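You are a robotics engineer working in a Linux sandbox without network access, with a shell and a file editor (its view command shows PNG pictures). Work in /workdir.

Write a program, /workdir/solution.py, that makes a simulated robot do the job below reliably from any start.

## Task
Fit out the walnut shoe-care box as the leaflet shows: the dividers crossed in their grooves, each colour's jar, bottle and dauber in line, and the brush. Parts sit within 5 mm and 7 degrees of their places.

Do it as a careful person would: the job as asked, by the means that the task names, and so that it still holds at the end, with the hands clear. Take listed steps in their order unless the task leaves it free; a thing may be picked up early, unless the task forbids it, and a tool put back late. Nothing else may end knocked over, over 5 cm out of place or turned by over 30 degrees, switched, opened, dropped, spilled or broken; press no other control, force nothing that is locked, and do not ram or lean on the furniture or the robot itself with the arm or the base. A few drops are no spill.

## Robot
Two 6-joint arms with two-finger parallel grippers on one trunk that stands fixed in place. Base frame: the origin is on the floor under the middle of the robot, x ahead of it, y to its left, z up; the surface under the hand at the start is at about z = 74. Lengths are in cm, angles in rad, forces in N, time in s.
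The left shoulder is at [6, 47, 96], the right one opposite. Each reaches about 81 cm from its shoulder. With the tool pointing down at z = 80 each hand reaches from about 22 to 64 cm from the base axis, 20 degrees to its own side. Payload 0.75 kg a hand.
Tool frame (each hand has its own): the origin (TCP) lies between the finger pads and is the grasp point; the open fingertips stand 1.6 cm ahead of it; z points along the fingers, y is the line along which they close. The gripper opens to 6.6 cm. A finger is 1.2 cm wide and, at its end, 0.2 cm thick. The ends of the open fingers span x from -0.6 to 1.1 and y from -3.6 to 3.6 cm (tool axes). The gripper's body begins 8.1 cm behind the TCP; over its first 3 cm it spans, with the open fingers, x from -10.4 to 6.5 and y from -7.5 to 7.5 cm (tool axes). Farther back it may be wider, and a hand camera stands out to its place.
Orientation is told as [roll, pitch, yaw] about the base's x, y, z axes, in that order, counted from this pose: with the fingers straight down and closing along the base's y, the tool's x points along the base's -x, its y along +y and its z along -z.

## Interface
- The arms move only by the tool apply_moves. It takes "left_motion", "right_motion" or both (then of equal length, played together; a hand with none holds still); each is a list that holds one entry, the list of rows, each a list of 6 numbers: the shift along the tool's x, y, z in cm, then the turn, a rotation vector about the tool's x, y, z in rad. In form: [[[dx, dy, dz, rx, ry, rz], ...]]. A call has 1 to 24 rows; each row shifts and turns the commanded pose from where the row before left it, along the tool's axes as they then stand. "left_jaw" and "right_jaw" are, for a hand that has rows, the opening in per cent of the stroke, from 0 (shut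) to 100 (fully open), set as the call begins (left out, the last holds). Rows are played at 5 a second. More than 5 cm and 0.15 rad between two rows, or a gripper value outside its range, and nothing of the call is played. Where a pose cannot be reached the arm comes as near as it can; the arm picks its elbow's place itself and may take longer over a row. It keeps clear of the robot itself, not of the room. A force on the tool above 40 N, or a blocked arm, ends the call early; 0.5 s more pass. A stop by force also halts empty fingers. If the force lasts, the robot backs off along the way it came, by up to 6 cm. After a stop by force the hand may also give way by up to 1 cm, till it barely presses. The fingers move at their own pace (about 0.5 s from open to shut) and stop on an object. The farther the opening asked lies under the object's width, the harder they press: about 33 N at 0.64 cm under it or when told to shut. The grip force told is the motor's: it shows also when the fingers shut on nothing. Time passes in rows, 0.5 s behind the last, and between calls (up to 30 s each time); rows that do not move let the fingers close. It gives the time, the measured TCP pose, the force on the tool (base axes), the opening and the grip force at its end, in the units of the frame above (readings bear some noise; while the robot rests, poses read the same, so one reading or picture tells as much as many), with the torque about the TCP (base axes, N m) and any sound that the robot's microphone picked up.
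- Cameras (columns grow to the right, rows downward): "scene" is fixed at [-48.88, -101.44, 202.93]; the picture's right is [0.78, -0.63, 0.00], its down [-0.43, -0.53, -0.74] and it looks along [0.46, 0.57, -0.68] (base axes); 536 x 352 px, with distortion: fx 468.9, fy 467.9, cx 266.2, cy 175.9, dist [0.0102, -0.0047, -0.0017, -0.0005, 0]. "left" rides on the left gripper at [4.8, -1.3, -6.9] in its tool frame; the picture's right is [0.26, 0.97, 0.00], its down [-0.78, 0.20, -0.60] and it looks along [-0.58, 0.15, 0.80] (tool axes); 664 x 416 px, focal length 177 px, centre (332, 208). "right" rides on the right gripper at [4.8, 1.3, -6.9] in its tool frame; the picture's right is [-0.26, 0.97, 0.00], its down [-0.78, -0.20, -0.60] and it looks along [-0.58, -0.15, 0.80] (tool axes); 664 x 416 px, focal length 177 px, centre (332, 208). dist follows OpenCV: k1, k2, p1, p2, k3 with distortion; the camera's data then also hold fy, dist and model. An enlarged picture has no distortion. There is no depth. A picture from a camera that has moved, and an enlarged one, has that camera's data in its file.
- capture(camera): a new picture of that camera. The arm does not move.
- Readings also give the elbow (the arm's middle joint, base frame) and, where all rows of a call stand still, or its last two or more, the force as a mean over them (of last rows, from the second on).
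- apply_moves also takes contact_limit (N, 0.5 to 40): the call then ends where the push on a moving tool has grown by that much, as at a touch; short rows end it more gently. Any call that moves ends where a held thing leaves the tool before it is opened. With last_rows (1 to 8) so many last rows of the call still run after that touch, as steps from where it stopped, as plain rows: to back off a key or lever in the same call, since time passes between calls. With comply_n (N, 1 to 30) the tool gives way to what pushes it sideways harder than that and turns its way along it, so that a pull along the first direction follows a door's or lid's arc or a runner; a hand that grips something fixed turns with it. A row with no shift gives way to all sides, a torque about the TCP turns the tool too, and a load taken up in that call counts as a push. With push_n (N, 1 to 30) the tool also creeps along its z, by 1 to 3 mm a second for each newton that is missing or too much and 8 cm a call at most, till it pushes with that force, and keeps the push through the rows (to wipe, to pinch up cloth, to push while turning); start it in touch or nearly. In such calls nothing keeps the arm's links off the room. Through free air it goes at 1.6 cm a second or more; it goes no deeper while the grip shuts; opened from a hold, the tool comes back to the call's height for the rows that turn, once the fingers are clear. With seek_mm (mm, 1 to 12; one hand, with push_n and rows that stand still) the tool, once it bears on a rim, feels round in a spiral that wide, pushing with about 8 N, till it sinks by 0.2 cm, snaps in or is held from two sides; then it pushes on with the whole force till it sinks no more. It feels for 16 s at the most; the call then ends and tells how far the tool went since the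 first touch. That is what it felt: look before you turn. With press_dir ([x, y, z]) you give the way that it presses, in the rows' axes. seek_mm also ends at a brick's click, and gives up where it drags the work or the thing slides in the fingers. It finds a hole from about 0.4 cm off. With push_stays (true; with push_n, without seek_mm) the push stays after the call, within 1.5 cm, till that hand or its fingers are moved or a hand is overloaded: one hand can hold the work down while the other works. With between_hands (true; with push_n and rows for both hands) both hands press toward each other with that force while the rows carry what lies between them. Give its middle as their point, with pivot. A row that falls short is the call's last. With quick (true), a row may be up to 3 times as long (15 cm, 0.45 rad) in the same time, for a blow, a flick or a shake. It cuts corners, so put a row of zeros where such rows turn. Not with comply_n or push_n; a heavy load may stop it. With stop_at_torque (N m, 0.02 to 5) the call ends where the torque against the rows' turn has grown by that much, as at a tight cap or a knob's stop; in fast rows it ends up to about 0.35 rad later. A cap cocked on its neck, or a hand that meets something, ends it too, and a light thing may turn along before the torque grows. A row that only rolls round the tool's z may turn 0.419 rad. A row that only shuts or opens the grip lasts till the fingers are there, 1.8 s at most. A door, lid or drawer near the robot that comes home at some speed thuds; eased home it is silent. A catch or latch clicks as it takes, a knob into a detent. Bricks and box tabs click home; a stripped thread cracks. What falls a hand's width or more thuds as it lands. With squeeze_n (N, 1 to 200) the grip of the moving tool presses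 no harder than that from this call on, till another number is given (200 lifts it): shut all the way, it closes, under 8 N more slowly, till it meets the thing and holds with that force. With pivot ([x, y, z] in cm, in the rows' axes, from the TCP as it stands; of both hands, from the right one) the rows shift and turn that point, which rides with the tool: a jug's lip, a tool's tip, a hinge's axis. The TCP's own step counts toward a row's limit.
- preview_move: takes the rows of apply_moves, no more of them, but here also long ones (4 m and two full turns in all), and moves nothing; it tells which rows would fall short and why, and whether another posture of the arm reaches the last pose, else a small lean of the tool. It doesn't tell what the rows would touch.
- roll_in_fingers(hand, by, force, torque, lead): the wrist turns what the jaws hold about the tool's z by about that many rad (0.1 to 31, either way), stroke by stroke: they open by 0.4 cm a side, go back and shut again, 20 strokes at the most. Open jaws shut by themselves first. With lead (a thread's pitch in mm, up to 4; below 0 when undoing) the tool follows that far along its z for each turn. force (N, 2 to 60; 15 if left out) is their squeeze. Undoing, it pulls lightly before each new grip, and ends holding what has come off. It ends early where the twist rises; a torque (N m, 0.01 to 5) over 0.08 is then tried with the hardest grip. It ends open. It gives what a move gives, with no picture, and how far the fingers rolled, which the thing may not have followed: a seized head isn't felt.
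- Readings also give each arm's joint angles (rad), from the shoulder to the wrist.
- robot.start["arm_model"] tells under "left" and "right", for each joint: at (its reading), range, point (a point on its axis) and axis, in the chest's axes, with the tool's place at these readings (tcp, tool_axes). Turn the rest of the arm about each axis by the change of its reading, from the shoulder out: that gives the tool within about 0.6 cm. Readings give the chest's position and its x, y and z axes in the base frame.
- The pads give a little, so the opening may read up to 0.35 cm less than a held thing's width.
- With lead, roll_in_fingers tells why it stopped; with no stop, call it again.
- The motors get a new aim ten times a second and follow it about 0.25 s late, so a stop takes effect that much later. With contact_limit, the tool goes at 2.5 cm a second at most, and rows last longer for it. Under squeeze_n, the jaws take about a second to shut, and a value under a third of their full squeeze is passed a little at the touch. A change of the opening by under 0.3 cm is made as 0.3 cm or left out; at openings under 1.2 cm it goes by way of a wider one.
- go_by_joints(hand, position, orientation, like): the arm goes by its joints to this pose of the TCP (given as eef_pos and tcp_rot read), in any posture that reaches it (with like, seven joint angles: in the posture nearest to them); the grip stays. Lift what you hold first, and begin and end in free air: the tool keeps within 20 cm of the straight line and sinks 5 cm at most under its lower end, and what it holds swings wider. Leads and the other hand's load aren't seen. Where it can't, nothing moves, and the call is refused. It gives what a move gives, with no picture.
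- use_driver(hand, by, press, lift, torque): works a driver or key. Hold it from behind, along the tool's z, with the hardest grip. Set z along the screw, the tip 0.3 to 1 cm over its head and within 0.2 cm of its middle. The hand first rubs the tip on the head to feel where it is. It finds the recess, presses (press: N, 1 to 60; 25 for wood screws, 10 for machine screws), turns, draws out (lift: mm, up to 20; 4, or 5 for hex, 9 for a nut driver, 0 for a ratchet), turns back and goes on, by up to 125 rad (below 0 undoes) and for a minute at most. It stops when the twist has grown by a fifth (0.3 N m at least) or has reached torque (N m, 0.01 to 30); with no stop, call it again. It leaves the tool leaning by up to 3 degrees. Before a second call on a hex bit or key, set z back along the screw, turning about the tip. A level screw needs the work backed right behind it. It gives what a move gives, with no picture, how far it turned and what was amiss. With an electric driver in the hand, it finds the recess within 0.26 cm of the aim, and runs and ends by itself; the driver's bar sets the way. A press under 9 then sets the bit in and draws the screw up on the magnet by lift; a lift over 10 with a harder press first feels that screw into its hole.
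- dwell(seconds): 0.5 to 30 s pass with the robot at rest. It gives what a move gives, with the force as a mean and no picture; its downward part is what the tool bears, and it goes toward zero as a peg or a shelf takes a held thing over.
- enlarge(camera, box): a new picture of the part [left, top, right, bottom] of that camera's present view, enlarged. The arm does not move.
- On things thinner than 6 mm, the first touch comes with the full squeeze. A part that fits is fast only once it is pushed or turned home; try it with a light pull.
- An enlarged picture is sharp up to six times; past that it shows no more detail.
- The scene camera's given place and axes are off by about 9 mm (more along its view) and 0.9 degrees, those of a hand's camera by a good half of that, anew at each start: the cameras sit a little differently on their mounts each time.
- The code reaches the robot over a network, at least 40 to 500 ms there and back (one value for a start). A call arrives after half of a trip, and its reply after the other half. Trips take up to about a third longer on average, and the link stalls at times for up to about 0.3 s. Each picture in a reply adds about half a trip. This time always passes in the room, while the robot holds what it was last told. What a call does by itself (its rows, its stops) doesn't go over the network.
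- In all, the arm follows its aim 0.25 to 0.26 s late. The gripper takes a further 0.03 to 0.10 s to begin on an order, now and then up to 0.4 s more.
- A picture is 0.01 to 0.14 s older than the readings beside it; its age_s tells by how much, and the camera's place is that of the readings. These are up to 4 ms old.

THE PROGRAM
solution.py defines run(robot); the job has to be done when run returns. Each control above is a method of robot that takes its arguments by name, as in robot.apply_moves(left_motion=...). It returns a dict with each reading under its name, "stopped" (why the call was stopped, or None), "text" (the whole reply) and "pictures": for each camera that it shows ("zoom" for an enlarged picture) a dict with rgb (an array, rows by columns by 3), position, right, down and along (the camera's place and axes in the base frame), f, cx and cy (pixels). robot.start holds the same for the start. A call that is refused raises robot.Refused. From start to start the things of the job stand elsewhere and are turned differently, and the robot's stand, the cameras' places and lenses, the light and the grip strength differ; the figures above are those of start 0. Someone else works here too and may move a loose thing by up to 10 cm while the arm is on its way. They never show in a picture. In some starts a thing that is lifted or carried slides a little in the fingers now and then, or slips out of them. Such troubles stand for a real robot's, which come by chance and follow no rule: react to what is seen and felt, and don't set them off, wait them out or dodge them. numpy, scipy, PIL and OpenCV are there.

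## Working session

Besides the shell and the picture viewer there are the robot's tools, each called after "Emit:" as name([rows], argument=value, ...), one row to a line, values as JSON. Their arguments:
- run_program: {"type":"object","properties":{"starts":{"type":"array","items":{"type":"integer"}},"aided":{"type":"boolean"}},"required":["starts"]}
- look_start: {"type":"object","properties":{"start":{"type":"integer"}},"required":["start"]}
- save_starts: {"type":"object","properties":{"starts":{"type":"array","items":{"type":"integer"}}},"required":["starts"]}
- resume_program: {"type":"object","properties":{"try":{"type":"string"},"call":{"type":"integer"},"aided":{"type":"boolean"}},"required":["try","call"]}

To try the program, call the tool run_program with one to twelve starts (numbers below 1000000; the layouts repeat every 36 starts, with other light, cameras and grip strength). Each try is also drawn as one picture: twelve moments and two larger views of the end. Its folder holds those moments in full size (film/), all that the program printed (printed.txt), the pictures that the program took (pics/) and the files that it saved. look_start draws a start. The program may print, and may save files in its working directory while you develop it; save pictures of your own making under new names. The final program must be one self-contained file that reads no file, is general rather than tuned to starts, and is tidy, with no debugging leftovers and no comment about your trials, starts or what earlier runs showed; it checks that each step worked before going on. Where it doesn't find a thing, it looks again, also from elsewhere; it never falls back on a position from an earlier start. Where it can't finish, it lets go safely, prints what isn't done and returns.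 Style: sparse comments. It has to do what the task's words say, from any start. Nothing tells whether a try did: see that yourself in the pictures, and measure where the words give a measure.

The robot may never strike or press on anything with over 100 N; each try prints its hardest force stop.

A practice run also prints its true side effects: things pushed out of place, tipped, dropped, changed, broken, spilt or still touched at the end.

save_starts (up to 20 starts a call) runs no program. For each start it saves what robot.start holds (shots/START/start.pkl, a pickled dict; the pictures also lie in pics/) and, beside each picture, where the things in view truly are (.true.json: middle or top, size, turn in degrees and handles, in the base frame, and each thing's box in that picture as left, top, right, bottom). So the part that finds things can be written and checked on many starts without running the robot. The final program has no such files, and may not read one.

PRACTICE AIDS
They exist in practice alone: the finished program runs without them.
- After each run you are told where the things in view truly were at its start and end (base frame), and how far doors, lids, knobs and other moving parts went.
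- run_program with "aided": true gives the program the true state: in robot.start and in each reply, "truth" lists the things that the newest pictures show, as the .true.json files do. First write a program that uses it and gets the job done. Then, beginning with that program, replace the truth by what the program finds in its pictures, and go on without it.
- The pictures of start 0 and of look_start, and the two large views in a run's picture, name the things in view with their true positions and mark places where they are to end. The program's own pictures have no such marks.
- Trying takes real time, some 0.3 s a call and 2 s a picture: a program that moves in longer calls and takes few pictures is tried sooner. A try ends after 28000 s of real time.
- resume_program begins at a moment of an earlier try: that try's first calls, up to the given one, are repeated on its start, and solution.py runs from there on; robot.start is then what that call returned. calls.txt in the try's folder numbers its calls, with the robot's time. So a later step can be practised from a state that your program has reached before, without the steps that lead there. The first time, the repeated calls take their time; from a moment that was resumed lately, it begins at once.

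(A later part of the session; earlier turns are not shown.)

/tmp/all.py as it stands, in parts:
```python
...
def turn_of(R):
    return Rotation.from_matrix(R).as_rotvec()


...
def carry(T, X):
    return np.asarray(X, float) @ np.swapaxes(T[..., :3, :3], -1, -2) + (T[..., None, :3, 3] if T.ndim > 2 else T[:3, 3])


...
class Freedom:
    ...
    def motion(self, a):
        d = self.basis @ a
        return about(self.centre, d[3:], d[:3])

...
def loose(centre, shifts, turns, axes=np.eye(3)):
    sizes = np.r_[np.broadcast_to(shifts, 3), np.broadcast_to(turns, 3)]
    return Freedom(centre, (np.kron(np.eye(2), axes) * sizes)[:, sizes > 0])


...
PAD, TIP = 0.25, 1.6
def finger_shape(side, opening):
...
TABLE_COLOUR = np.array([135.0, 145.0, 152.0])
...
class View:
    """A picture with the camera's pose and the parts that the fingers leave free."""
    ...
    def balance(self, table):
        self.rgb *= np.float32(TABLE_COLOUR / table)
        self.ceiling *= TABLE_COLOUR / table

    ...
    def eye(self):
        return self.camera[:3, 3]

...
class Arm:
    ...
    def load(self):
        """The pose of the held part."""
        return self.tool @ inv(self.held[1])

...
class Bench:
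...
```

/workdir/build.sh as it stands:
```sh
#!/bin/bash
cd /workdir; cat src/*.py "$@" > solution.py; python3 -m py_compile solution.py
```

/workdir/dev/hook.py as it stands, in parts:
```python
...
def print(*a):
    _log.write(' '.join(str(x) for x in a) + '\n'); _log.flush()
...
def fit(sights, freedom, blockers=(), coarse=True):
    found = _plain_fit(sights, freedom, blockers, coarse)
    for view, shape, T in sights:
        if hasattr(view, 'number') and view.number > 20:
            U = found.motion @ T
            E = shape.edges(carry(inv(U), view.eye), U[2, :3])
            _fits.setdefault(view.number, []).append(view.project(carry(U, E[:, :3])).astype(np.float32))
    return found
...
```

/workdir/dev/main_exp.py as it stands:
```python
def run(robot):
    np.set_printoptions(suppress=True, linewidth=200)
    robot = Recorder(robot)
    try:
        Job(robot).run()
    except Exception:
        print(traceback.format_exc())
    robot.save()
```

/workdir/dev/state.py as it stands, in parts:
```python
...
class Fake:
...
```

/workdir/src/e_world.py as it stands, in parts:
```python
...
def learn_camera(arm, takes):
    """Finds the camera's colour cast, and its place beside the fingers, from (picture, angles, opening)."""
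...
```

```bash
cd /workdir && sed -n 56,150p runs/043_start2217/log.txt | grep -v "^   \[call" | cut -c1-150
```

```text
  pick long divider right score 0.67 off [-0.01 -0.05 -0.05  0.    0.   -0.  ] lean 0 cost 1.2  
   down [-0.005  0.076 -0.082  0.004  0.    -0.003]
   opening 0.49 [-0.004  0.056 -0.092  0.004  0.    -0.003]
   lifted [0.52, 0.53] 96 [-0.146 -0.066  0.087  0.004 -0.018 -0.009]
   held [0.65, 0.65] 95 [-0.045 -0.034 -0.023 -0.007  0.006 -0.011]
   box fit 0.69 0.69 233 [ 0.    -0.072  0.011 -0.001 -0.003 -0.   ]
   hover [ 0.034  0.012  0.08   0.002 -0.005 -0.002]
   work 3.7 2.8 left 2.83 [ 0.114 -0.027 -2.828  0.001 -0.003  0.001]
   work 2.8 2.3 left 2.2 [ 0.076 -0.037 -2.199 -0.002 -0.002  0.002]
   work 2.3 -0.3 left -0.03 [ 0.076 -0.022  0.026 -0.001 -0.002 -0.003]
   box fit 0.66 0.65 550 [-0.024 -0.04  -0.009 -0.001 -0.006  0.001]
  placed long divider 0.77 [-0.016 -0.006 -0.011 -0.003  0.     0.   ]
   box fit 0.7 0.7 662 [-0.03  -0.037  0.005 -0.002 -0.002  0.001]
   box fit 0.68 0.67 613 [ 0.    -0.026  0.002 -0.003 -0.001  0.   ]
  inspect long divider 0.64 [0.085 0.   ]
   box fit 0.75 0.74 81 [ 0.011  0.028  0.059  0.001 -0.002  0.001]
  pick short divider right score 0.6 off [ 0.03 -0.06  0.    0.    0.    0.  ] lean 0 cost 0.5  
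   down [ 0.05   0.009 -0.1   -0.001 -0.007  0.001]
   opening 0.49 [ 0.12   0.043 -0.092 -0.001 -0.012 -0.001]
   lifted [0.43, 0.42] 82 [ 0.006 -0.052  0.059  0.002 -0.005 -0.008]
   held [0.71, 0.71] 82 [ 0.015 -0.039 -0.041 -0.004  0.002 -0.007]
   box fit 0.61 0.61 446 [-0.018 -0.058 -0.001 -0.001 -0.005 -0.   ]
   hover [ 0.002  0.066 -0.016  0.001 -0.001  0.005]
   work 3.7 2.8 left 2.82 [-0.001  0.027 -2.817 -0.003 -0.002  0.003]
   work 2.8 2.3 left 2.33 [ 0.017  0.051 -2.332  0.001  0.002 -0.001]
   work 2.3 -0.3 left -0.12 [-0.048  0.021  0.114 -0.001  0.006 -0.003]
   box fit 0.61 0.6 485 [-0.015 -0.018 -0.018 -0.001 -0.004 -0.001]
  placed short divider 0.75 [-0.17  -0.021  0.136 -0.001 -0.009  0.004]
  pick short divider right score 0.58 off [-0.03 -0.2  -0.03  0.    0.    0.01] lean 0 cost 0.7  
   down [ 0.    -0.051 -0.043 -0.003  0.003  0.002]
   opening 0.49 [-0.018 -0.03  -0.042 -0.002  0.003 -0.   ]
   lifted [0.44, 0.44] 81 [ 0.047 -0.037  0.035 -0.004 -0.001 -0.007]
   held [0.76, 0.76] 81 [ 0.033 -0.019 -0.05  -0.011  0.002 -0.008]
   box fit 0.63 0.56 416 [ 0.028 -0.048  0.015 -0.001 -0.003  0.001]
   hover [-0.003 -0.009  0.443  0.004 -0.001 -0.002]
   work 3.7 2.8 left 3.17 [-0.119  0.025 -3.166 -0.001  0.005 -0.002]
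   work 2.8 2.3 left 2.58 [-0.024  0.006 -2.583 -0.     0.006 -0.004]
   work 2.3 -0.3 left 0.57 [ 0.011 -0.154 -0.567 -0.008  0.004  0.   ]
   work -0.3 -0.7 left 0.53 [-0.068 -0.249 -0.532 -0.007  0.011 -0.005]
   box fit 0.53 0.28 493 [ 0.095  0.075  0.039  0.001 -0.002  0.002]
MISHAP the box isn't where it was opening 0.49 [38.6 -3.1 84.5]
   box fit 0.69 0.66 843 [ 0.003 -0.    -0.027  0.004 -0.001 -0.   ]
   box fit 0.69 0.6 779 [ 0.097  0.045  0.044  0.002 -0.005  0.003]
   box fit 0.66 0.57 760 [ 0.058  0.037  0.016  0.002 -0.003  0.001]
   held [0.51, 0.75] 76 [ 0.615 -0.006 -1.346 -0.001  0.31  -0.004]
   box fit 0.63 0.57 422 [ 0.051 -0.018 -0.014 -0.001 -0.003 -0.001]
   held [0.52, 0.54] 76 [-0.035  0.006  0.231  0.004 -0.032  0.002]
   box fit 0.66 0.65 444 [-0.016 -0.027 -0.016 -0.002 -0.005 -0.001]
   hover [ 0.031 -0.062 -0.087 -0.001 -0.001 -0.002]
   work 3.7 2.8 left 2.8 [ 0.03   0.047 -2.796  0.001  0.001 -0.004]
   work 2.8 2.3 left 2.33 [ 0.029  0.047 -2.328  0.002 -0.003 -0.001]
   work 2.3 -0.3 left 0.06 [-0.012  0.015 -0.056  0.004  0.002 -0.003]
   box fit 0.67 0.66 472 [-0.008 -0.007 -0.039 -0.002 -0.005 -0.001]
  placed short divider 0.74 [-0.037  0.018  0.057  0.     0.002 -0.004]
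  pick short divider right score 0.63 off [-0.1  -0.18  0.04  0.    0.    0.01] lean -24 cost 2.7  
   down [ 0.051 -0.063  0.081 -0.004 -0.004  0.001]
   opening 0.49 [-0.055 -0.008  0.079 -0.011  0.002 -0.   ]
   lifted [0.6, 0.61] 99 [ 0.085 -0.031  0.014 -0.002  0.01  -0.007]
   held [0.46, 0.77] 119 [-1.307  0.098  1.218 -0.014 -0.366  0.013]
   box fit 0.64 0.64 378 [ 0.019 -0.017 -0.047 -0.003 -0.003  0.001]
   held [0.72, 0.73] 125 [-0.12  -0.082  0.011  0.013 -0.018 -0.016]
   box fit 0.71 0.68 484 [-0.026 -0.035 -0.038 -0.004 -0.003  0.001]
   hover [-0.001 -0.002 -0.02   0.006  0.006  0.002]
   work 3.7 2.8 left 2.76 [ 0.074 -0.052 -2.752  0.     0.005 -0.004]
   work 2.8 2.3 left 2.55 [-0.127 -0.172 -2.542 -0.003  0.005  0.001]
   work 2.3 -0.3 left 0.67 [ 0.05  -0.415 -0.664 -0.018  0.009  0.004]
   work -0.3 -0.7 left 0.52 [ 0.005 -0.44  -0.513 -0.018  0.015  0.005]
   box fit 0.58 0.56 652 [ 0.07   0.042  0.016  0.001 -0.005  0.   ]
   held [0.56, 0.67] 106 [ 1.962  0.037 -0.489 -0.013  0.345 -0.017]
   box fit 0.72 0.69 524 [-0.03  -0.023 -0.024 -0.004 -0.003 -0.001]
```

```bash
cd /workdir/dev && python3 pics.py 043_start2217 33 34 s=1.5 c=2
```

```text
(no output)
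```

View /workdir/view/a.png

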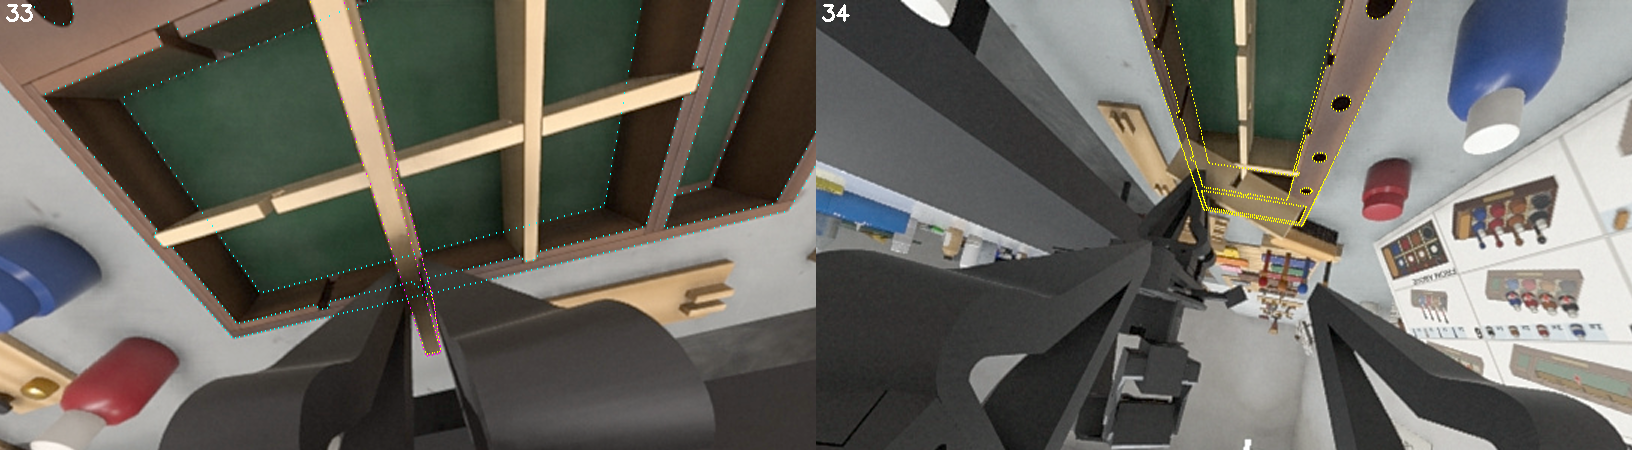

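```bash
cd /workdir && ./build.sh dev/hook.py dev/main_exp.py && cd dev && cat > t67.py <<'E'
from cases import *
rows=[]
for d in sorted(glob.glob('/workdir/shots/*'))[int(sys.argv[1])::2]:
    if not os.path.exists(d+'/start.pkl'): continue
    S=pickle.load(open(d+'/start.pkl','rb')); b=Bench(Fake(S))
    for arm in b.arms:
        p=S['pictures'][arm.hand]; mount=arm.given_mount; c=np.array((PAD,0,TIP))
        learn_camera(arm,[(p,arm.now,6.6)])
        view=View(p,mount); view.balance(arm.level*arm.cast*TABLE_COLOUR/TABLE_COLOUR.mean())
        sights=[(view,finger_shape(side,6.6),np.eye(4)) for side in (1,-1)]
        fs=[fit(sights,loose(c,(0.4,0.4,0.8),0.009,mount[:3,:3])) for _ in range(5)]
        f=max(fs,key=lambda f:f.score); dd=carry(f.motion,c)-c
        off=np.linalg.norm(mount[:3,3]-arm.mount[:3,3]-dd)
        rows.append(np.r_[f.score,min(g.score for g in fs),dd,turn_of(f.motion[:3,:3]),off])
        if f.score<0.66 or off>0.1 or np.abs(dd).max()>1.4: print(d[15:],arm.hand,rows[-1].round(3),flush=True)
r=np.array(rows); print(len(r),r.mean(0).round(3),r.std(0).round(3))
E
(python3 t67.py 0 > /tmp/a0.txt &); python3 t67.py 1 > /tmp/a1.txt; sleep 8; cat /tmp/a0.txt /tmp/a1.txt
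```

```text
2022 left [ 0.782  0.781 -0.647  0.04   1.426 -0.002  0.     0.004  0.   ]
2058 right [ 0.614  0.61   0.761 -0.109 -0.649  0.002  0.003 -0.005  0.   ]
2060 right [ 0.655  0.646  0.366  0.152 -0.393  0.005  0.    -0.008  0.   ]
2090 right [ 0.652  0.648  0.684  0.295  0.023  0.003  0.002 -0.003  0.   ]
2103 right [ 0.569  0.559  0.344 -0.672 -0.097  0.003  0.002 -0.009  0.001]
2125 right [ 0.616  0.616  0.159 -0.399  0.586  0.002  0.002 -0.006  0.002]
2151 left [ 0.614  0.61   0.791  0.409 -0.274  0.002  0.002  0.001  0.   ]
29 right [ 0.872  0.866  0.95   0.014 -1.701  0.002  0.005  0.001  0.   ]
30 right [ 0.87   0.869 -0.375 -0.315  1.456 -0.002  0.003  0.002  0.   ]
196 [ 0.796  0.791  0.1    0.012  0.067 -0.     0.002  0.     0.   ] [0.063 0.065 0.435 0.336 0.521 0.003 0.002 0.006 0.   ]
11 right [ 0.65   0.649  0.8   -0.093  0.591 -0.001  0.004  0.001  0.   ]
2057 left [ 0.557  0.545  0.327 -0.396  0.334 -0.002  0.001  0.003  0.036]
2073 right [ 0.652  0.646  0.531  0.423  0.105 -0.     0.006 -0.005  0.   ]
2081 right [ 0.659  0.648 -0.007 -0.214  0.694  0.002 -0.001 -0.003  0.001]
2095 right [ 0.643  0.64   0.961  0.565 -0.483  0.003  0.008 -0.008  0.   ]
2104 right [ 0.645  0.643 -0.192 -0.113  1.147 -0.002  0.003  0.003  0.001]
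2138 right [ 0.875  0.873 -0.816  0.232  1.61   0.003  0.001 -0.004  0.   ]
196 [ 0.787  0.783  0.052 -0.025  0.098 -0.     0.002  0.     0.001] [0.06  0.061 0.405 0.338 0.517 0.003 0.002 0.006 0.003]
```

Emit:
run_program(starts=[2214,2222,2223,2224,2225,2226,2227,2228,2229,2230,2231,2232], aided=true)

```text
start 2214: the program ran to its end; ended at 1250 s after 594 calls; force stops 0; side effects: none; picture: runs/044_start2214/film.png
truly, at the start (base frame, cm): walnut shoe-care box middle [49.0, -5.0, 76.2], turned -90.0 degrees; long divider middle [35.4, 0.1, 76.5], turned -97.0 degrees; short divider middle [32.9, -27.0, 76.5], turned 24.0 degrees; short divider middle [34.6, -30.8, 76.5], turned 24.0 degrees; short divider middle [36.2, -34.7, 76.5], turned 24.0 degrees; black polish jar middle [33.7, 18.3, 76.6], turned -35.0 degrees; black tint bottle middle [64.2, 33.3, 78.2], turned 79.0 degrees; black dauber middle [67.6, -34.0, 79.8], turned -82.0 degrees; brown polish jar middle [46.4, 30.5, 76.6], turned 20.0 degrees; brown tint bottle middle [57.2, 29.7, 78.2], turned -77.0 degrees; brown dauber middle [59.2, -35.2, 79.8], turned -82.0 degrees; red polish jar middle [52.6, 16.6, 76.6], turned -150.0 degrees; red tint bottle middle [36.5, 27.4, 78.2], turned 143.0 degrees; red dauber middle [55.1, -35.8, 79.8], turned -82.0 degrees; blue polish jar middle [74.8, 23.6, 76.6], turned -109.0 degrees; blue tint bottle middle [65.5, -2.1, 78.2], turned 10.0 degrees
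truly, at the end (base frame, cm): walnut shoe-care box middle [48.9, -4.9, 76.2], turned -90.0 degrees; long divider middle [47.8, -2.1, 76.7], turned -90.0 degrees; short divider middle [47.9, -7.9, 76.7], turned 0.0 degrees; short divider middle [47.8, 3.6, 76.7], turned -180.0 degrees; short divider middle [47.8, -2.2, 76.7], turned -180.0 degrees; black polish jar middle [45.0, 6.6, 77.6], turned -5.0 degrees; black tint bottle middle [50.8, 6.7, 79.2], turned 49.0 degrees; black dauber middle [55.2, 6.7, 80.2], turned -7.0 degrees; brown polish jar middle [45.1, 0.8, 77.6], turned 51.0 degrees; brown tint bottle middle [50.9, 0.8, 79.2], turned -76.0 degrees; brown dauber middle [55.2, 0.8, 80.2], turned -82.0 degrees; red polish jar middle [45.1, -5.1, 77.6], turned -120.0 degrees; red tint bottle middle [50.8, -5.0, 79.2], turned -96.0 degrees; red dauber middle [55.1, -4.9, 80.2], turned -96.0 degrees; blue polish jar middle [45.2, -10.9, 77.6], turned -139.0 degrees; blue tint bottle middle [50.5, -10.8, 79.2], turned 70.0 degrees

start 2222: the program ran to its end; ended at 1160 s after 503 calls; force stops 0; side effects: none; picture: runs/044_start2222/film.png
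truly, at the start (base frame, cm): walnut shoe-care box middle [51.4, -9.9, 76.2], turned -92.0 degrees; long divider middle [36.1, -5.8, 76.5], turned -99.0 degrees; short divider middle [40.1, -31.0, 76.5], turned 8.0 degrees; short divider middle [40.7, -35.2, 76.5], turned 8.0 degrees; short divider middle [41.3, -39.3, 76.5], turned 8.0 degrees; black polish jar middle [66.6, -12.0, 76.6], turned -129.0 degrees; black tint bottle middle [57.9, 10.4, 78.2], turned 103.0 degrees; black dauber middle [74.7, -36.3, 79.8], turned -72.0 degrees; brown polish jar middle [36.8, 13.6, 76.6], turned -144.0 degrees; brown tint bottle middle [66.5, -3.5, 78.2], turned -126.0 degrees; brown dauber middle [66.7, -38.8, 79.8], turned -72.0 degrees; red polish jar middle [57.8, 17.8, 76.6], turned -8.0 degrees; red tint bottle middle [43.5, 25.3, 78.2], turned -138.0 degrees; red dauber middle [62.7, -40.1, 79.8], turned -72.0 degrees; blue polish jar middle [45.6, 10.5, 76.6], turned -67.0 degrees; blue tint bottle middle [72.4, 30.2, 78.2], turned 86.0 degrees
truly, at the end (base frame, cm): walnut shoe-care box middle [51.3, -9.9, 76.2], turned -92.0 degrees; long divider middle [50.3, -7.2, 76.7], turned -92.0 degrees; short divider middle [50.1, -13.0, 76.7], turned -2.0 degrees; short divider middle [50.3, -7.1, 76.7], turned 178.0 degrees; short divider middle [50.5, -1.4, 76.7], turned 178.0 degrees; black polish jar middle [47.7, 1.5, 77.6], turned -146.0 degrees; black tint bottle middle [53.6, 1.3, 79.2], turned 71.0 degrees; black dauber middle [58.0, 1.3, 80.2], turned -45.0 degrees; brown polish jar middle [47.7, -4.2, 77.6], turned 124.0 degrees; brown tint bottle middle [53.3, -4.4, 79.2], turned -69.0 degrees; brown dauber middle [57.7, -4.4, 80.2], turned -59.0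 degrees; red polish jar middle [47.3, -10.0, 77.6], turned 35.0 degrees; red tint bottle middle [53.3, -10.5, 79.2], turned 70.0 degrees; red dauber middle [57.4, -10.2, 80.2], turned -44.0 degrees; blue polish jar middle [46.9, -15.6, 77.6], turned 6.0 degrees; blue tint bottle middle [52.8, -15.8, 79.2], turned 144.0 degrees

start 2223: the program ran to its end; ended at 1095 s after 523 calls; force stops 0; side effects: none; picture: runs/044_start2223/film.png
truly, at the start (base frame, cm): walnut shoe-care box middle [46.8, -12.8, 76.2], turned -91.0 degrees; long divider middle [33.9, -14.8, 76.5], turned -91.0 degrees; short divider middle [33.1, -35.6, 76.5], turned -2.0 degrees; short divider middle [33.0, -39.8, 76.5], turned -2.0 degrees; short divider middle [32.8, -44.0, 76.5], turned -2.0 degrees; black polish jar middle [62.1, -21.3, 76.6], turned 65.0 degrees; black tint bottle middle [42.7, 20.3, 78.2], turned -98.0 degrees; black dauber middle [59.9, -43.2, 79.8], turned -81.0 degrees; brown polish jar middle [35.4, 9.7, 76.6], turned 118.0 degrees; brown tint bottle middle [58.7, 13.9, 78.2], turned 44.0 degrees; brown dauber middle [51.7, -44.6, 79.8], turned -81.0 degrees; red polish jar middle [61.7, 4.0, 76.6], turned -56.0 degrees; red tint bottle middle [34.4, 18.8, 78.2], turned -2.0 degrees; red dauber middle [47.5, -45.3, 79.8], turned -81.0 degrees; blue polish jar middle [26.1, -11.1, 76.6], turned -153.0 degrees; blue tint bottle middle [46.7, 9.0, 78.2], turned -15.0 degrees
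truly, at the end (base frame, cm): walnut shoe-care box middle [46.9, -12.8, 76.2], turned -91.0 degrees; long divider middle [45.9, -10.1, 76.7], turned -91.0 degrees; short divider middle [45.8, -15.8, 76.7], turned -1.0 degrees; short divider middle [46.0, -4.3, 76.7], turned 179.0 degrees; short divider middle [45.9, -10.1, 76.7], turned -1.0 degrees; black polish jar middle [43.3, -1.2, 77.6], turned 78.0 degrees; black tint bottle middle [49.0, -1.4, 79.2], turned -9.0 degrees; black dauber middle [53.4, -1.6, 80.2], turned 38.0 degrees; brown polish jar middle [43.3, -7.0, 77.6], turned 149.0 degrees; brown tint bottle middle [49.0, -7.3, 79.2], turned 87.0 degrees; brown dauber middle [53.3, -7.2, 80.2], turned -7.0 degrees; red polish jar middle [43.2, -13.0, 77.6], turned -74.0 degrees; red tint bottle middle [48.9, -13.0, 79.2], turned -94.0 degrees; red dauber middle [53.2, -13.1, 80.2], turned -20.0 degrees; blue polish jar middle [43.1, -18.4, 77.6], turned -168.0 degrees; blue tint bottle middle [48.6, -18.8, 79.2], turned -121.0 degrees

start 2224: the program ran to its end; ended at 949 s after 478 calls; force stops 0; side effects: none; picture: runs/044_start2224/film.png
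truly, at the start (base frame, cm): walnut shoe-care box middle [41.5, -7.0, 76.2], turned -91.0 degrees; long divider middle [27.0, -1.4, 76.5], turned -91.0 degrees; short divider middle [28.1, -27.3, 76.5], turned 12.0 degrees; short divider middle [29.0, -31.4, 76.5], turned 12.0 degrees; short divider middle [29.9, -35.5, 76.5], turned 12.0 degrees; black polish jar middle [55.0, -5.7, 76.6], turned 64.0 degrees; black tint bottle middle [49.5, 16.3, 78.2], turned 79.0 degrees; black dauber middle [54.4, -41.0, 79.8], turned -90.0 degrees; brown polish jar middle [39.7, 23.8, 76.6], turned -101.0 degrees; brown tint bottle middle [38.6, 15.6, 78.2], turned 179.0 degrees; brown dauber middle [46.0, -41.0, 79.8], turned -90.0 degrees; red polish jar middle [56.2, 10.1, 76.6], turned -91.0 degrees; red tint bottle middle [59.7, 31.6, 78.2], turned -85.0 degrees; red dauber middle [41.8, -41.0, 79.8], turned -90.0 degrees; blue polish jar middle [29.1, 15.1, 76.6], turned -166.0 degrees; blue tint bottle middle [57.1, 3.0, 78.2], turned 151.0 degrees
truly, at the end (base frame, cm): walnut shoe-care box middle [41.5, -7.0, 76.2], turned -91.0 degrees; long divider middle [40.5, -4.2, 76.7], turned -91.0 degrees; short divider middle [40.4, -10.0, 76.7], turned 0.0 degrees; short divider middle [40.5, -4.2, 76.7], turned 179.0 degrees; short divider middle [40.6, 1.6, 76.7], turned 180.0 degrees; black polish jar middle [38.0, 4.8, 77.6], turned 63.0 degrees; black tint bottle middle [43.5, 4.6, 79.2], turned 62.0 degrees; black dauber middle [47.9, 4.3, 80.2], turned -122.0 degrees; brown polish jar middle [37.8, -1.4, 77.6], turned -133.0 degrees; brown tint bottle middle [43.6, -1.4, 79.2], turned 132.0 degrees; brown dauber middle [47.8, -1.4, 80.2], turned -2.0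 degrees; red polish jar middle [37.7, -7.3, 77.6], turned -122.0 degrees; red tint bottle middle [43.5, -7.4, 79.2], turned -162.0 degrees; red dauber middle [47.8, -7.2, 80.2], turned -17.0 degrees; blue polish jar middle [37.7, -12.7, 77.6], turned -92.0 degrees; blue tint bottle middle [43.4, -13.0, 79.2], turned 150.0 degrees

start 2225: the program ran to its end; ended at 1104 s after 594 calls; force stops 0; side effects: none; picture: runs/044_start2225/film.png
truly, at the start (base frame, cm): walnut shoe-care box middle [51.5, 1.8, 76.2], turned -90.0 degrees; long divider middle [36.5, 1.4, 76.5], turned -105.0 degrees; short divider middle [41.7, -22.3, 76.5], turned -5.0 degrees; short divider middle [41.3, -26.5, 76.5], turned -5.0 degrees; short divider middle [41.0, -30.7, 76.5], turned -5.0 degrees; black polish jar middle [73.8, 32.1, 76.6], turned 17.0 degrees; black tint bottle middle [38.9, 23.6, 78.2], turned -109.0 degrees; black dauber middle [66.5, -27.9, 79.8], turned -96.0 degrees; brown polish jar middle [49.3, 34.1, 76.6], turned -9.0 degrees; brown tint bottle middle [60.0, 31.2, 78.2], turned -109.0 degrees; brown dauber middle [58.2, -27.0, 79.8], turned -96.0 degrees; red polish jar middle [64.8, -4.8, 76.6], turned 105.0 degrees; red tint bottle middle [61.2, 23.5, 78.2], turned -68.0 degrees; red dauber middle [54.0, -26.6, 79.8], turned -96.0 degrees; blue polish jar middle [50.2, 26.1, 76.6], turned 157.0 degrees; blue tint bottle middle [65.3, 15.5, 78.2], turned 55.0 degrees
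truly, at the end (base frame, cm): walnut shoe-care box middle [51.6, 1.8, 76.2], turned -90.0 degrees; long divider middle [50.5, 4.6, 76.7], turned -90.0 degrees; short divider middle [50.5, -1.2, 76.7], turned 0.0 degrees; short divider middle [50.5, 4.5, 76.7], turned 0.0 degrees; short divider middle [50.5, 10.3, 76.7], turned 180.0 degrees; black polish jar middle [47.8, 13.2, 77.6], turned -102.0 degrees; black tint bottle middle [53.5, 13.2, 79.2], turned -64.0 degrees; black dauber middle [57.9, 13.3, 80.2], turned -36.0 degrees; brown polish jar middle [47.8, 7.3, 77.6], turned -38.0 degrees; brown tint bottle middle [53.6, 7.4, 79.2], turned -124.0 degrees; brown dauber middle [57.9, 7.4, 80.2], turned -157.0 degrees; red polish jar middle [47.8, 1.8, 77.6], turned 165.0 degrees; red tint bottle middle [53.6, 1.6, 79.2], turned -130.0 degrees; red dauber middle [57.9, 1.6, 80.2], turned -172.0 degrees; blue polish jar middle [47.9, -4.3, 77.6], turned -113.0 degrees; blue tint bottle middle [53.5, -4.1, 79.2], turned 55.0 degrees

start 2226: the program ran to its end; ended at 1224 s after 526 calls; force stops 0; side effects: none; picture: runs/044_start2226/film.png
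truly, at the start (base frame, cm): walnut shoe-care box middle [41.9, -12.5, 76.2], turned -89.0 degrees; long divider middle [26.4, -14.8, 76.5], turned -91.0 degrees; short divider middle [36.3, -32.9, 76.5], turned -26.0 degrees; short divider middle [34.5, -36.7, 76.5], turned -26.0 degrees; short divider middle [32.6, -40.5, 76.5], turned -26.0 degrees; black polish jar middle [47.2, 11.1, 76.6], turned -132.0 degrees; black tint bottle middle [55.2, -2.4, 78.2], turned -87.0 degrees; black dauber middle [60.9, -39.2, 79.8], turned -65.0 degrees; brown polish jar middle [24.6, 3.4, 76.6], turned -22.0 degrees; brown tint bottle middle [55.4, 13.5, 78.2], turned -40.0 degrees; brown dauber middle [53.3, -42.8, 79.8], turned -65.0 degrees; red polish jar middle [55.3, 5.4, 76.6], turned -50.0 degrees; red tint bottle middle [28.9, 14.3, 78.2], turned 179.0 degrees; red dauber middle [49.5, -44.6, 79.8], turned -65.0 degrees; blue polish jar middle [36.8, 10.0, 76.6], turned -67.0 degrees; blue tint bottle middle [60.7, -16.5, 78.2], turned 81.0 degrees
truly, at the end (base frame, cm): walnut shoe-care box middle [42.0, -12.4, 76.2], turned -89.0 degrees; long divider middle [40.8, -9.7, 76.7], turned -89.0 degrees; short divider middle [40.9, -15.5, 76.7], turned 1.0 degrees; short divider middle [40.8, -9.7, 76.7], turned 1.0 degrees; short divider middle [40.7, -3.9, 76.7], turned 1.0 degrees; black polish jar middle [38.0, -1.3, 77.6], turned -147.0 degrees; black tint bottle middle [43.5, -1.0, 79.2], turned -117.0 degrees; black dauber middle [48.1, -0.9, 80.2], turned -4.0 degrees; brown polish jar middle [37.9, -6.8, 77.6], turned 9.0 degrees; brown tint bottle middle [43.8, -6.9, 79.2], turned -25.0 degrees; brown dauber middle [48.1, -6.7, 80.2], turned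 -4.0 degrees; red polish jar middle [37.9, -12.8, 77.6], turned -49.0 degrees; red tint bottle middle [43.9, -12.4, 79.2], turned 104.0 degrees; red dauber middle [48.1, -12.5, 80.2], turned -20.0 degrees; blue polish jar middle [38.3, -18.5, 77.6], turned -172.0 degrees; blue tint bottle middle [43.9, -18.4, 79.2], turned 36.0 degrees

start 2227: the program ran to its end; ended at 1006 s after 505 calls; force stops 0; side effects: none; picture: runs/044_start2227/film.png
truly, at the start (base frame, cm): walnut shoe-care box middle [40.8, -1.5, 76.2], turned -93.0 degrees; long divider middle [26.6, -5.7, 76.5], turned -81.0 degrees; short divider middle [28.4, -25.1, 76.5], turned -3.0 degrees; short divider middle [28.2, -29.3, 76.5], turned -3.0 degrees; short divider middle [28.0, -33.5, 76.5], turned -3.0 degrees; black polish jar middle [44.3, 20.7, 76.6], turned 91.0 degrees; black tint bottle middle [36.4, 26.3, 78.2], turned -44.0 degrees; black dauber middle [54.1, -35.0, 79.8], turned -85.0 degrees; brown polish jar middle [28.2, 15.1, 76.6], turned 100.0 degrees; brown tint bottle middle [62.0, 25.0, 78.2], turned 84.0 degrees; brown dauber middle [45.8, -35.8, 79.8], turned -85.0 degrees; red polish jar middle [56.5, 3.3, 76.6], turned -46.0 degrees; red tint bottle middle [26.1, 27.3, 78.2], turned 55.0 degrees; red dauber middle [41.6, -36.2, 79.8], turned -85.0 degrees; blue polish jar middle [58.2, 36.5, 76.6], turned -52.0 degrees; blue tint bottle middle [47.9, 28.7, 78.2], turned -105.0 degrees
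truly, at the end (base frame, cm): walnut shoe-care box middle [40.9, -1.5, 76.2], turned -93.0 degrees; long divider middle [40.0, 1.3, 76.7], turned -93.0 degrees; short divider middle [39.6, -4.4, 76.7], turned -3.0 degrees; short divider middle [39.9, 1.4, 76.7], turned 177.0 degrees; short divider middle [40.3, 7.1, 76.7], turned 177.0 degrees; black polish jar middle [37.3, 9.9, 77.6], turned 72.0 degrees; black tint bottle middle [43.3, 9.8, 79.2], turned -63.0 degrees; black dauber middle [47.7, 9.7, 80.2], turned -149.0 degrees; brown polish jar middle [37.3, 4.2, 77.6], turned 112.0 degrees; brown tint bottle middle [43.2, 4.1, 79.2], turned 50.0 degrees; brown dauber middle [47.3, 3.9, 80.2], turned 62.0 degrees; red polish jar middle [37.1, -1.4, 77.6], turned -18.0 degrees; red tint bottle middle [42.7, -1.5, 79.2], turned -54.0 degrees; blue polish jar middle [36.9, -7.4, 77.6], turned -131.0 degrees; blue tint bottle middle [42.6, -7.6, 79.2], turned 131.0 degrees; buffing brush middle [40.4, -13.1, 77.5], turned -93.0 degrees

start 2228: the program ran to its end; ended at 894 s after 473 calls; force stops 0; side effects: none; picture: runs/044_start2228/film.png
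truly, at the start (base frame, cm): walnut shoe-care box middle [48.0, -3.1, 76.2], turned -90.0 degrees; long divider middle [34.7, -2.9, 76.5], turned -81.0 degrees; short divider middle [34.0, -21.5, 76.5], turned 0.0 degrees; short divider middle [34.0, -25.7, 76.5], turned 0.0 degrees; short divider middle [34.0, -29.9, 76.5], turned 0.0 degrees; black polish jar middle [68.5, 29.8, 76.6], turned 32.0 degrees; black tint bottle middle [42.6, 25.2, 78.2], turned 11.0 degrees; black dauber middle [58.2, -35.3, 79.8], turned -95.0 degrees; brown polish jar middle [31.9, 18.6, 76.6], turned 169.0 degrees; brown tint bottle middle [63.5, 5.5, 78.2], turned 56.0 degrees; brown dauber middle [49.8, -34.6, 79.8], turned -95.0 degrees; red polish jar middle [60.6, 14.2, 76.6], turned 116.0 degrees; red tint bottle middle [26.8, 29.5, 78.2], turned -174.0 degrees; red dauber middle [45.6, -34.2, 79.8], turned -95.0 degrees; blue polish jar middle [42.5, 16.8, 76.6], turned -64.0 degrees; blue tint bottle middle [52.9, 27.7, 78.2], turned 26.0 degrees
truly, at the end (base frame, cm): walnut shoe-care box middle [48.0, -3.0, 76.2], turned -90.0 degrees; long divider middle [46.9, -0.3, 76.7], turned -90.0 degrees; short divider middle [46.9, -6.1, 76.7], turned 0.0 degrees; short divider middle [46.9, -0.2, 76.7], turned -180.0 degrees; short divider middle [46.9, 5.6, 76.7], turned 0.0 degrees; black polish jar middle [44.2, 8.2, 77.6], turned -42.0 degrees; black tint bottle middle [49.9, 8.3, 79.2], turned 27.0 degrees; black dauber middle [54.2, 8.4, 80.2], turned -141.0 degrees; brown polish jar middle [44.2, 2.4, 77.6], turned -131.0 degrees; brown tint bottle middle [50.0, 2.5, 79.2], turned -4.0 degrees; brown dauber middle [54.2, 2.7, 80.2], turned 40.0 degrees; red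 polish jar middle [44.1, -3.2, 77.6], turned 86.0 degrees; red tint bottle middle [49.9, -3.2, 79.2], turned -55.0 degrees; red dauber middle [54.2, -3.2, 80.2], turned 40.0 degrees; blue polish jar middle [44.0, -9.1, 77.6], turned 161.0 degrees; blue tint bottle middle [50.0, -9.0, 79.2], turned 86.0 degrees

start 2229: the program ran to its end; ended at 1452 s after 630 calls; force stops 0; side effects: none; picture: runs/044_start2229/film.png
truly, at the start (base frame, cm): walnut shoe-care box middle [48.9, -3.0, 76.2], turned 89.0 degrees; long divider middle [27.2, 4.0, 76.5], turned -80.0 degrees; short divider middle [28.6, -14.5, 76.5], turned 5.0 degrees; short divider middle [29.0, -18.7, 76.5], turned 5.0 degrees; short divider middle [29.4, -22.9, 76.5], turned 5.0 degrees; black polish jar middle [44.2, 24.7, 76.6], turned 171.0 degrees; black tint bottle middle [35.0, 34.6, 78.2], turned 17.0 degrees; black dauber middle [53.5, -26.1, 79.8], turned -88.0 degrees; brown polish jar middle [27.4, 20.9, 76.6], turned -122.0 degrees; brown tint bottle middle [59.9, 37.1, 78.2], turned -79.0 degrees; brown dauber middle [45.2, -26.4, 79.8], turned -88.0 degrees; red polish jar middle [52.3, 21.1, 76.6], turned 58.0 degrees; red tint bottle middle [25.6, 32.2, 78.2], turned 116.0 degrees; red dauber middle [41.0, -26.5, 79.8], turned -88.0 degrees; blue polish jar middle [35.6, 25.8, 76.6], turned -62.0 degrees; blue tint bottle middle [62.2, 28.4, 78.2], turned -59.0 degrees
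truly, at the end (base frame, cm): walnut shoe-care box middle [48.9, -3.0, 76.2], turned 89.0 degrees; long divider middle [49.9, -5.8, 76.7], turned -91.0 degrees; short divider middle [49.9, -5.8, 76.7], turned 179.0 degrees; short divider middle [49.8, -11.7, 76.7], turned -1.0 degrees; short divider middle [50.1, 0.0, 76.7], turned 179.0 degrees; black polish jar middle [52.7, -14.5, 77.6], turned 110.0 degrees; black tint bottle middle [46.8, -14.5, 79.2], turned 120.0 degrees; black dauber middle [42.6, -14.3, 80.2], turned -74.0 degrees; brown polish jar middle [52.9, -8.8, 77.6], turned 147.0 degrees; brown tint bottle middle [47.2, -8.7, 79.2], turned 175.0 degrees; brown dauber middle [42.7, -8.6, 80.2], turned -74.0 degrees; red polish jar middle [53.0, -3.0, 77.6], turned 118.0 degrees; red tint bottle middle [47.0, -2.9, 79.2], turned -126.0 degrees; red dauber middle [42.6, -2.7, 80.2], turned -45.0 degrees; blue polish jar middle [53.1, 2.8, 77.6], turned 160.0 degrees; blue tint bottle middle [47.4, 2.8, 79.2], turned -90.0 degrees

start 2230: the program ran to its end; ended at 1192 s after 520 calls; force stops 0; side effects: none; picture: runs/044_start2230/film.png
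truly, at the start (base frame, cm): walnut shoe-care box middle [42.0, -8.3, 76.2], turned -88.0 degrees; long divider middle [28.8, -14.0, 76.5], turned -95.0 degrees; short divider middle [33.1, -30.6, 76.5], turned -22.0 degrees; short divider middle [31.5, -34.5, 76.5], turned -22.0 degrees; short divider middle [29.9, -38.4, 76.5], turned -22.0 degrees; black polish jar middle [58.5, -0.2, 76.6], turned 96.0 degrees; black tint bottle middle [57.8, 28.3, 78.2], turned -37.0 degrees; black dauber middle [56.1, -37.1, 79.8], turned -90.0 degrees; brown polish jar middle [27.5, 19.0, 76.6], turned 51.0 degrees; brown tint bottle middle [42.4, 25.0, 78.2], turned -141.0 degrees; brown dauber middle [47.7, -37.1, 79.8], turned -90.0 degrees; red polish jar middle [50.7, 11.4, 76.6], turned 11.0 degrees; red tint bottle middle [24.8, 34.9, 78.2], turned 117.0 degrees; red dauber middle [43.5, -37.1, 79.8], turned -90.0 degrees; blue polish jar middle [39.8, 15.1, 76.6], turned -53.0 degrees; blue tint bottle middle [62.2, 9.0, 78.2], turned 175.0 degrees
truly, at the end (base frame, cm): walnut shoe-care box middle [42.0, -8.4, 76.2], turned -88.0 degrees; long divider middle [40.8, -5.7, 76.7], turned -88.0 degrees; short divider middle [41.0, -11.5, 76.7], turned 2.0 degrees; short divider middle [40.8, -5.7, 76.7], turned 2.0 degrees; short divider middle [40.5, 0.0, 76.7], turned -178.0 degrees; black polish jar middle [37.6, 2.9, 77.6], turned 157.0 degrees; black tint bottle middle [43.4, 3.2, 79.2], turned -66.0 degrees; black dauber middle [47.8, 3.2, 80.2], turned -136.0 degrees; brown polish jar middle [37.9, -3.2, 77.6], turned -20.0 degrees; brown tint bottle middle [43.6, -2.8, 79.2], turned 144.0 degrees; brown dauber middle [48.0, -2.5, 80.2], turned -134.0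 degrees; red polish jar middle [38.1, -8.9, 77.6], turned -18.0 degrees; red tint bottle middle [43.9, -8.6, 79.2], turned -32.0 degrees; red dauber middle [48.1, -8.3, 80.2], turned -49.0 degrees; blue polish jar middle [38.3, -14.6, 77.6], turned -157.0 degrees; blue tint bottle middle [44.1, -14.4, 79.2], turned 176.0 degrees

start 2231: the program ran to its end; ended at 945 s after 488 calls; force stops 0; side effects: none; picture: runs/044_start2231/film.png
truly, at the start (base frame, cm): walnut shoe-care box middle [48.5, -8.2, 76.2], turned -90.0 degrees; long divider middle [33.7, -13.9, 76.5], turned -99.0 degrees; short divider middle [37.8, -30.5, 76.5], turned 1.0 degrees; short divider middle [37.9, -34.7, 76.5], turned 1.0 degrees; short divider middle [38.0, -38.9, 76.5], turned 1.0 degrees; black polish jar middle [46.9, 14.9, 76.6], turned -92.0 degrees; black tint bottle middle [28.4, 6.0, 78.2], turned -25.0 degrees; black dauber middle [64.7, -39.2, 79.8], turned -107.0 degrees; brown polish jar middle [38.0, 13.8, 76.6], turned -91.0 degrees; brown tint bottle middle [56.9, 21.5, 78.2], turned 147.0 degrees; brown dauber middle [56.6, -36.8, 79.8], turned -107.0 degrees; red polish jar middle [62.3, 10.9, 76.6], turned -55.0 degrees; red tint bottle middle [32.2, 27.1, 78.2], turned -57.0 degrees; red dauber middle [52.6, -35.6, 79.8], turned -107.0 degrees; blue polish jar middle [43.7, 25.4, 76.6], turned -131.0 degrees; blue tint bottle middle [69.6, 21.0, 78.2], turned -45.0 degrees
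truly, at the end (base frame, cm): walnut shoe-care box middle [48.5, -8.2, 76.2], turned -90.0 degrees; long divider middle [47.4, -5.4, 76.7], turned -90.0 degrees; short divider middle [47.4, -11.2, 76.7], turned 0.0 degrees; short divider middle [47.4, -5.4, 76.7], turned 0.0 degrees; short divider middle [47.4, 0.4, 76.7], turned 180.0 degrees; black polish jar middle [44.8, 3.1, 77.6], turned -106.0 degrees; black tint bottle middle [50.4, 3.2, 79.2], turned -55.0 degrees; black dauber middle [54.8, 3.3, 80.2], turned -137.0 degrees; brown polish jar middle [44.7, -2.8, 77.6], turned -151.0 degrees; brown tint bottle middle [50.5, -2.6, 79.2], turned 87.0 degrees; brown dauber middle [54.7, -2.6, 80.2], turned -32.0 degrees; red polish jar middle [44.6, -8.5, 77.6], turned -85.0 degrees; red tint bottle middle [50.5, -8.5, 79.2], turned 153.0 degrees; red dauber middle [54.8, -8.3, 80.2], turned -46.0 degrees; blue polish jar middle [44.5, -14.3, 77.6], turned 97.0 degrees; blue tint bottle middle [50.4, -14.0, 79.2], turned -180.0 degrees

start 2232: the program ran to its end; ended at 1062 s after 514 calls; force stops 0; side effects: none; picture: runs/044_start2232/film.png
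truly, at the start (base frame, cm): walnut shoe-care box middle [43.0, -8.1, 76.2], turned -90.0 degrees; long divider middle [25.8, -10.9, 76.5], turned -94.0 degrees; short divider middle [28.1, -32.3, 76.5], turned -3.0 degrees; short divider middle [27.8, -36.5, 76.5], turned -3.0 degrees; short divider middle [27.6, -40.7, 76.5], turned -3.0 degrees; black polish jar middle [56.8, -21.6, 76.6], turned 23.0 degrees; black tint bottle middle [25.5, 10.1, 78.2], turned 83.0 degrees; black dauber middle [54.5, -39.0, 79.8], turned -81.0 degrees; brown polish jar middle [30.6, 20.2, 76.6], turned 4.0 degrees; brown tint bottle middle [53.9, 16.6, 78.2], turned 4.0 degrees; brown dauber middle [46.2, -40.2, 79.8], turned -81.0 degrees; red polish jar middle [58.2, 5.3, 76.6], turned 99.0 degrees; red tint bottle middle [27.1, 31.8, 78.2], turned -30.0 degrees; red dauber middle [42.1, -40.9, 79.8], turned -81.0 degrees; blue polish jar middle [42.8, 13.6, 76.6], turned 11.0 degrees; blue tint bottle middle [37.3, 22.5, 78.2], turned -10.0 degrees
truly, at the end (base frame, cm): walnut shoe-care box middle [43.0, -8.1, 76.2], turned -90.0 degrees; long divider middle [41.9, -5.3, 76.7], turned 90.0 degrees; short divider middle [41.9, -11.1, 76.7], turned 0.0 degrees; short divider middle [42.0, -5.3, 76.7], turned 0.0 degrees; short divider middle [42.0, 0.5, 76.7], turned 180.0 degrees; black polish jar middle [39.0, 3.4, 77.6], turned 69.0 degrees; black tint bottle middle [44.8, 3.3, 79.2], turned 53.0 degrees; black dauber middle [49.3, 3.4, 80.2], turned -6.0 degrees; brown polish jar middle [39.0, -2.4, 77.6], turned -85.0 degrees; brown tint bottle middle [45.0, -2.5, 79.2], turned -27.0 degrees; brown dauber middle [49.3, -2.4, 80.2], turned -5.0 degrees; red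 polish jar middle [39.2, -8.3, 77.6], turned 84.0 degrees; red tint bottle middle [45.0, -8.3, 79.2], turned -179.0 degrees; red dauber middle [49.3, -8.3, 80.2], turned -21.0 degrees; blue polish jar middle [39.0, -14.1, 77.6], turned -109.0 degrees; blue tint bottle middle [44.8, -14.0, 79.2], turned -159.0 degrees
```

```bash
cd /workdir && python3 dev/judge.py '044_*' | grep -v "find \|STOP.*held thing" | cut -c1-200
```

```text
== 044_start2214 | The box is fitted out.
    128 MISHAP the short divider doesn't go down opening 0.48 [44.1 -2.4 83.9]
    172 MISHAP the short divider doesn't go down opening 0.48 [43.8  3.6 83.3]
    400 MISHAP the blue dauber isn't where it was opening 6.6 [ 62.9 -35.   89.8]
    worst [(0.21, 'red polish jar', 0), (0.31, 'blue polish jar', 0)] max tilt 0 13
== 044_start2222 | The box is fitted out.
    317 MISHAP the blue dauber isn't where it was opening 6.6 [ 70.1 -36.9  89.5]
    worst [(0.23, 'blue polish jar', 0), (0.44, 'red tint bottle', 0)] max tilt 0 13
== 044_start2223 | The box is fitted out.
    136 MISHAP the short divider doesn't go down opening 0.49 [ 42.2 -10.2  84.2]
    408 UNSEATED brown bottle
    worst [(0.33, 'red polish jar', 0), (0.42, 'blue polish jar', 0)] max tilt 0 13
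== 044_start2224 | The box is fitted out.
    worst [(0.41, 'black polish jar', 0), (28.07, 'blue dauber', 0)] max tilt 0 14
== 044_start2225 | The box is fitted out.
    153 MISHAP stopped in row 8 (right hand): the held thing left the tool; the commanded pose is now the measured one opening 0.0 [64.4 -
    164 MISHAP the red jar isn't where it was opening 6.6 [65.  -5.7 83.6]
    190 MISHAP stopped in row 8 (left hand): the held thing left the tool; the commanded pose is now the measured one opening 0.0 [73.2 32
    265 MISHAP stopped in row 7 (left hand): the held thing left the tool; the commanded pose is now the measured one opening 0.0 [61.  23
    worst [(0.25, 'red polish jar', 0), (0.34, 'blue polish jar', 0)] max tilt 0 13
== 044_start2226 | The box is fitted out.
    393 MISHAP the box isn't where it was opening 3.93 [ 38.8 -25.   85.6]
    worst [(0.35, 'black polish jar', 0), (24.4, 'blue dauber', 0)] max tilt 0 14
== 044_start2227 | The box is fitted out.
    359 MISHAP stopped in row 7 (right hand): the held thing left the tool; the commanded pose is now the measured one opening 0.0 [ 44.4 
    worst [(0.32, 'black polish jar', 0), (0.35, 'blue polish jar', 0)] max tilt 0 13
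== 044_start2228 | The box is fitted out.
    worst [(0.32, 'black polish jar', 0), (0.32, 'brown polish jar', 0)] max tilt 0 13
== 044_start2229 | The box is fitted out.
    308 MISHAP stopped in row 5 (left hand): the held thing left the tool; the commanded pose is now the measured one opening 0.0 [31.  29
    worst [(0.27, 'blue tint bottle', 0), (30.09, 'blue dauber', 0)] max tilt 0 14
== 044_start2230 | The box is fitted out.
    183 MISHAP stopped in row 8 (left hand): the held thing left the tool; the commanded pose is now the measured one opening 0.0 [33.1  8
    373 MISHAP stopped in row 7 (right hand): the held thing left the tool; the commanded pose is now the measured one opening 0.0 [ 56.4 
    worst [(0.24, 'red polish jar', 0), (0.33, 'brown polish jar', 0)] max tilt 0 13
== 044_start2231 | The box is fitted out.
    worst [(0.32, 'brown polish jar', 0), (0.34, 'black polish jar', 0)] max tilt 0 13
== 044_start2232 | The box is fitted out.
    106 MISHAP the box isn't where it was opening 0.48 [38.9 -5.2 84.3]
    worst [(0.21, 'red tint bottle', 0), (25.58, 'blue dauber', 0)] max tilt 0 14
```

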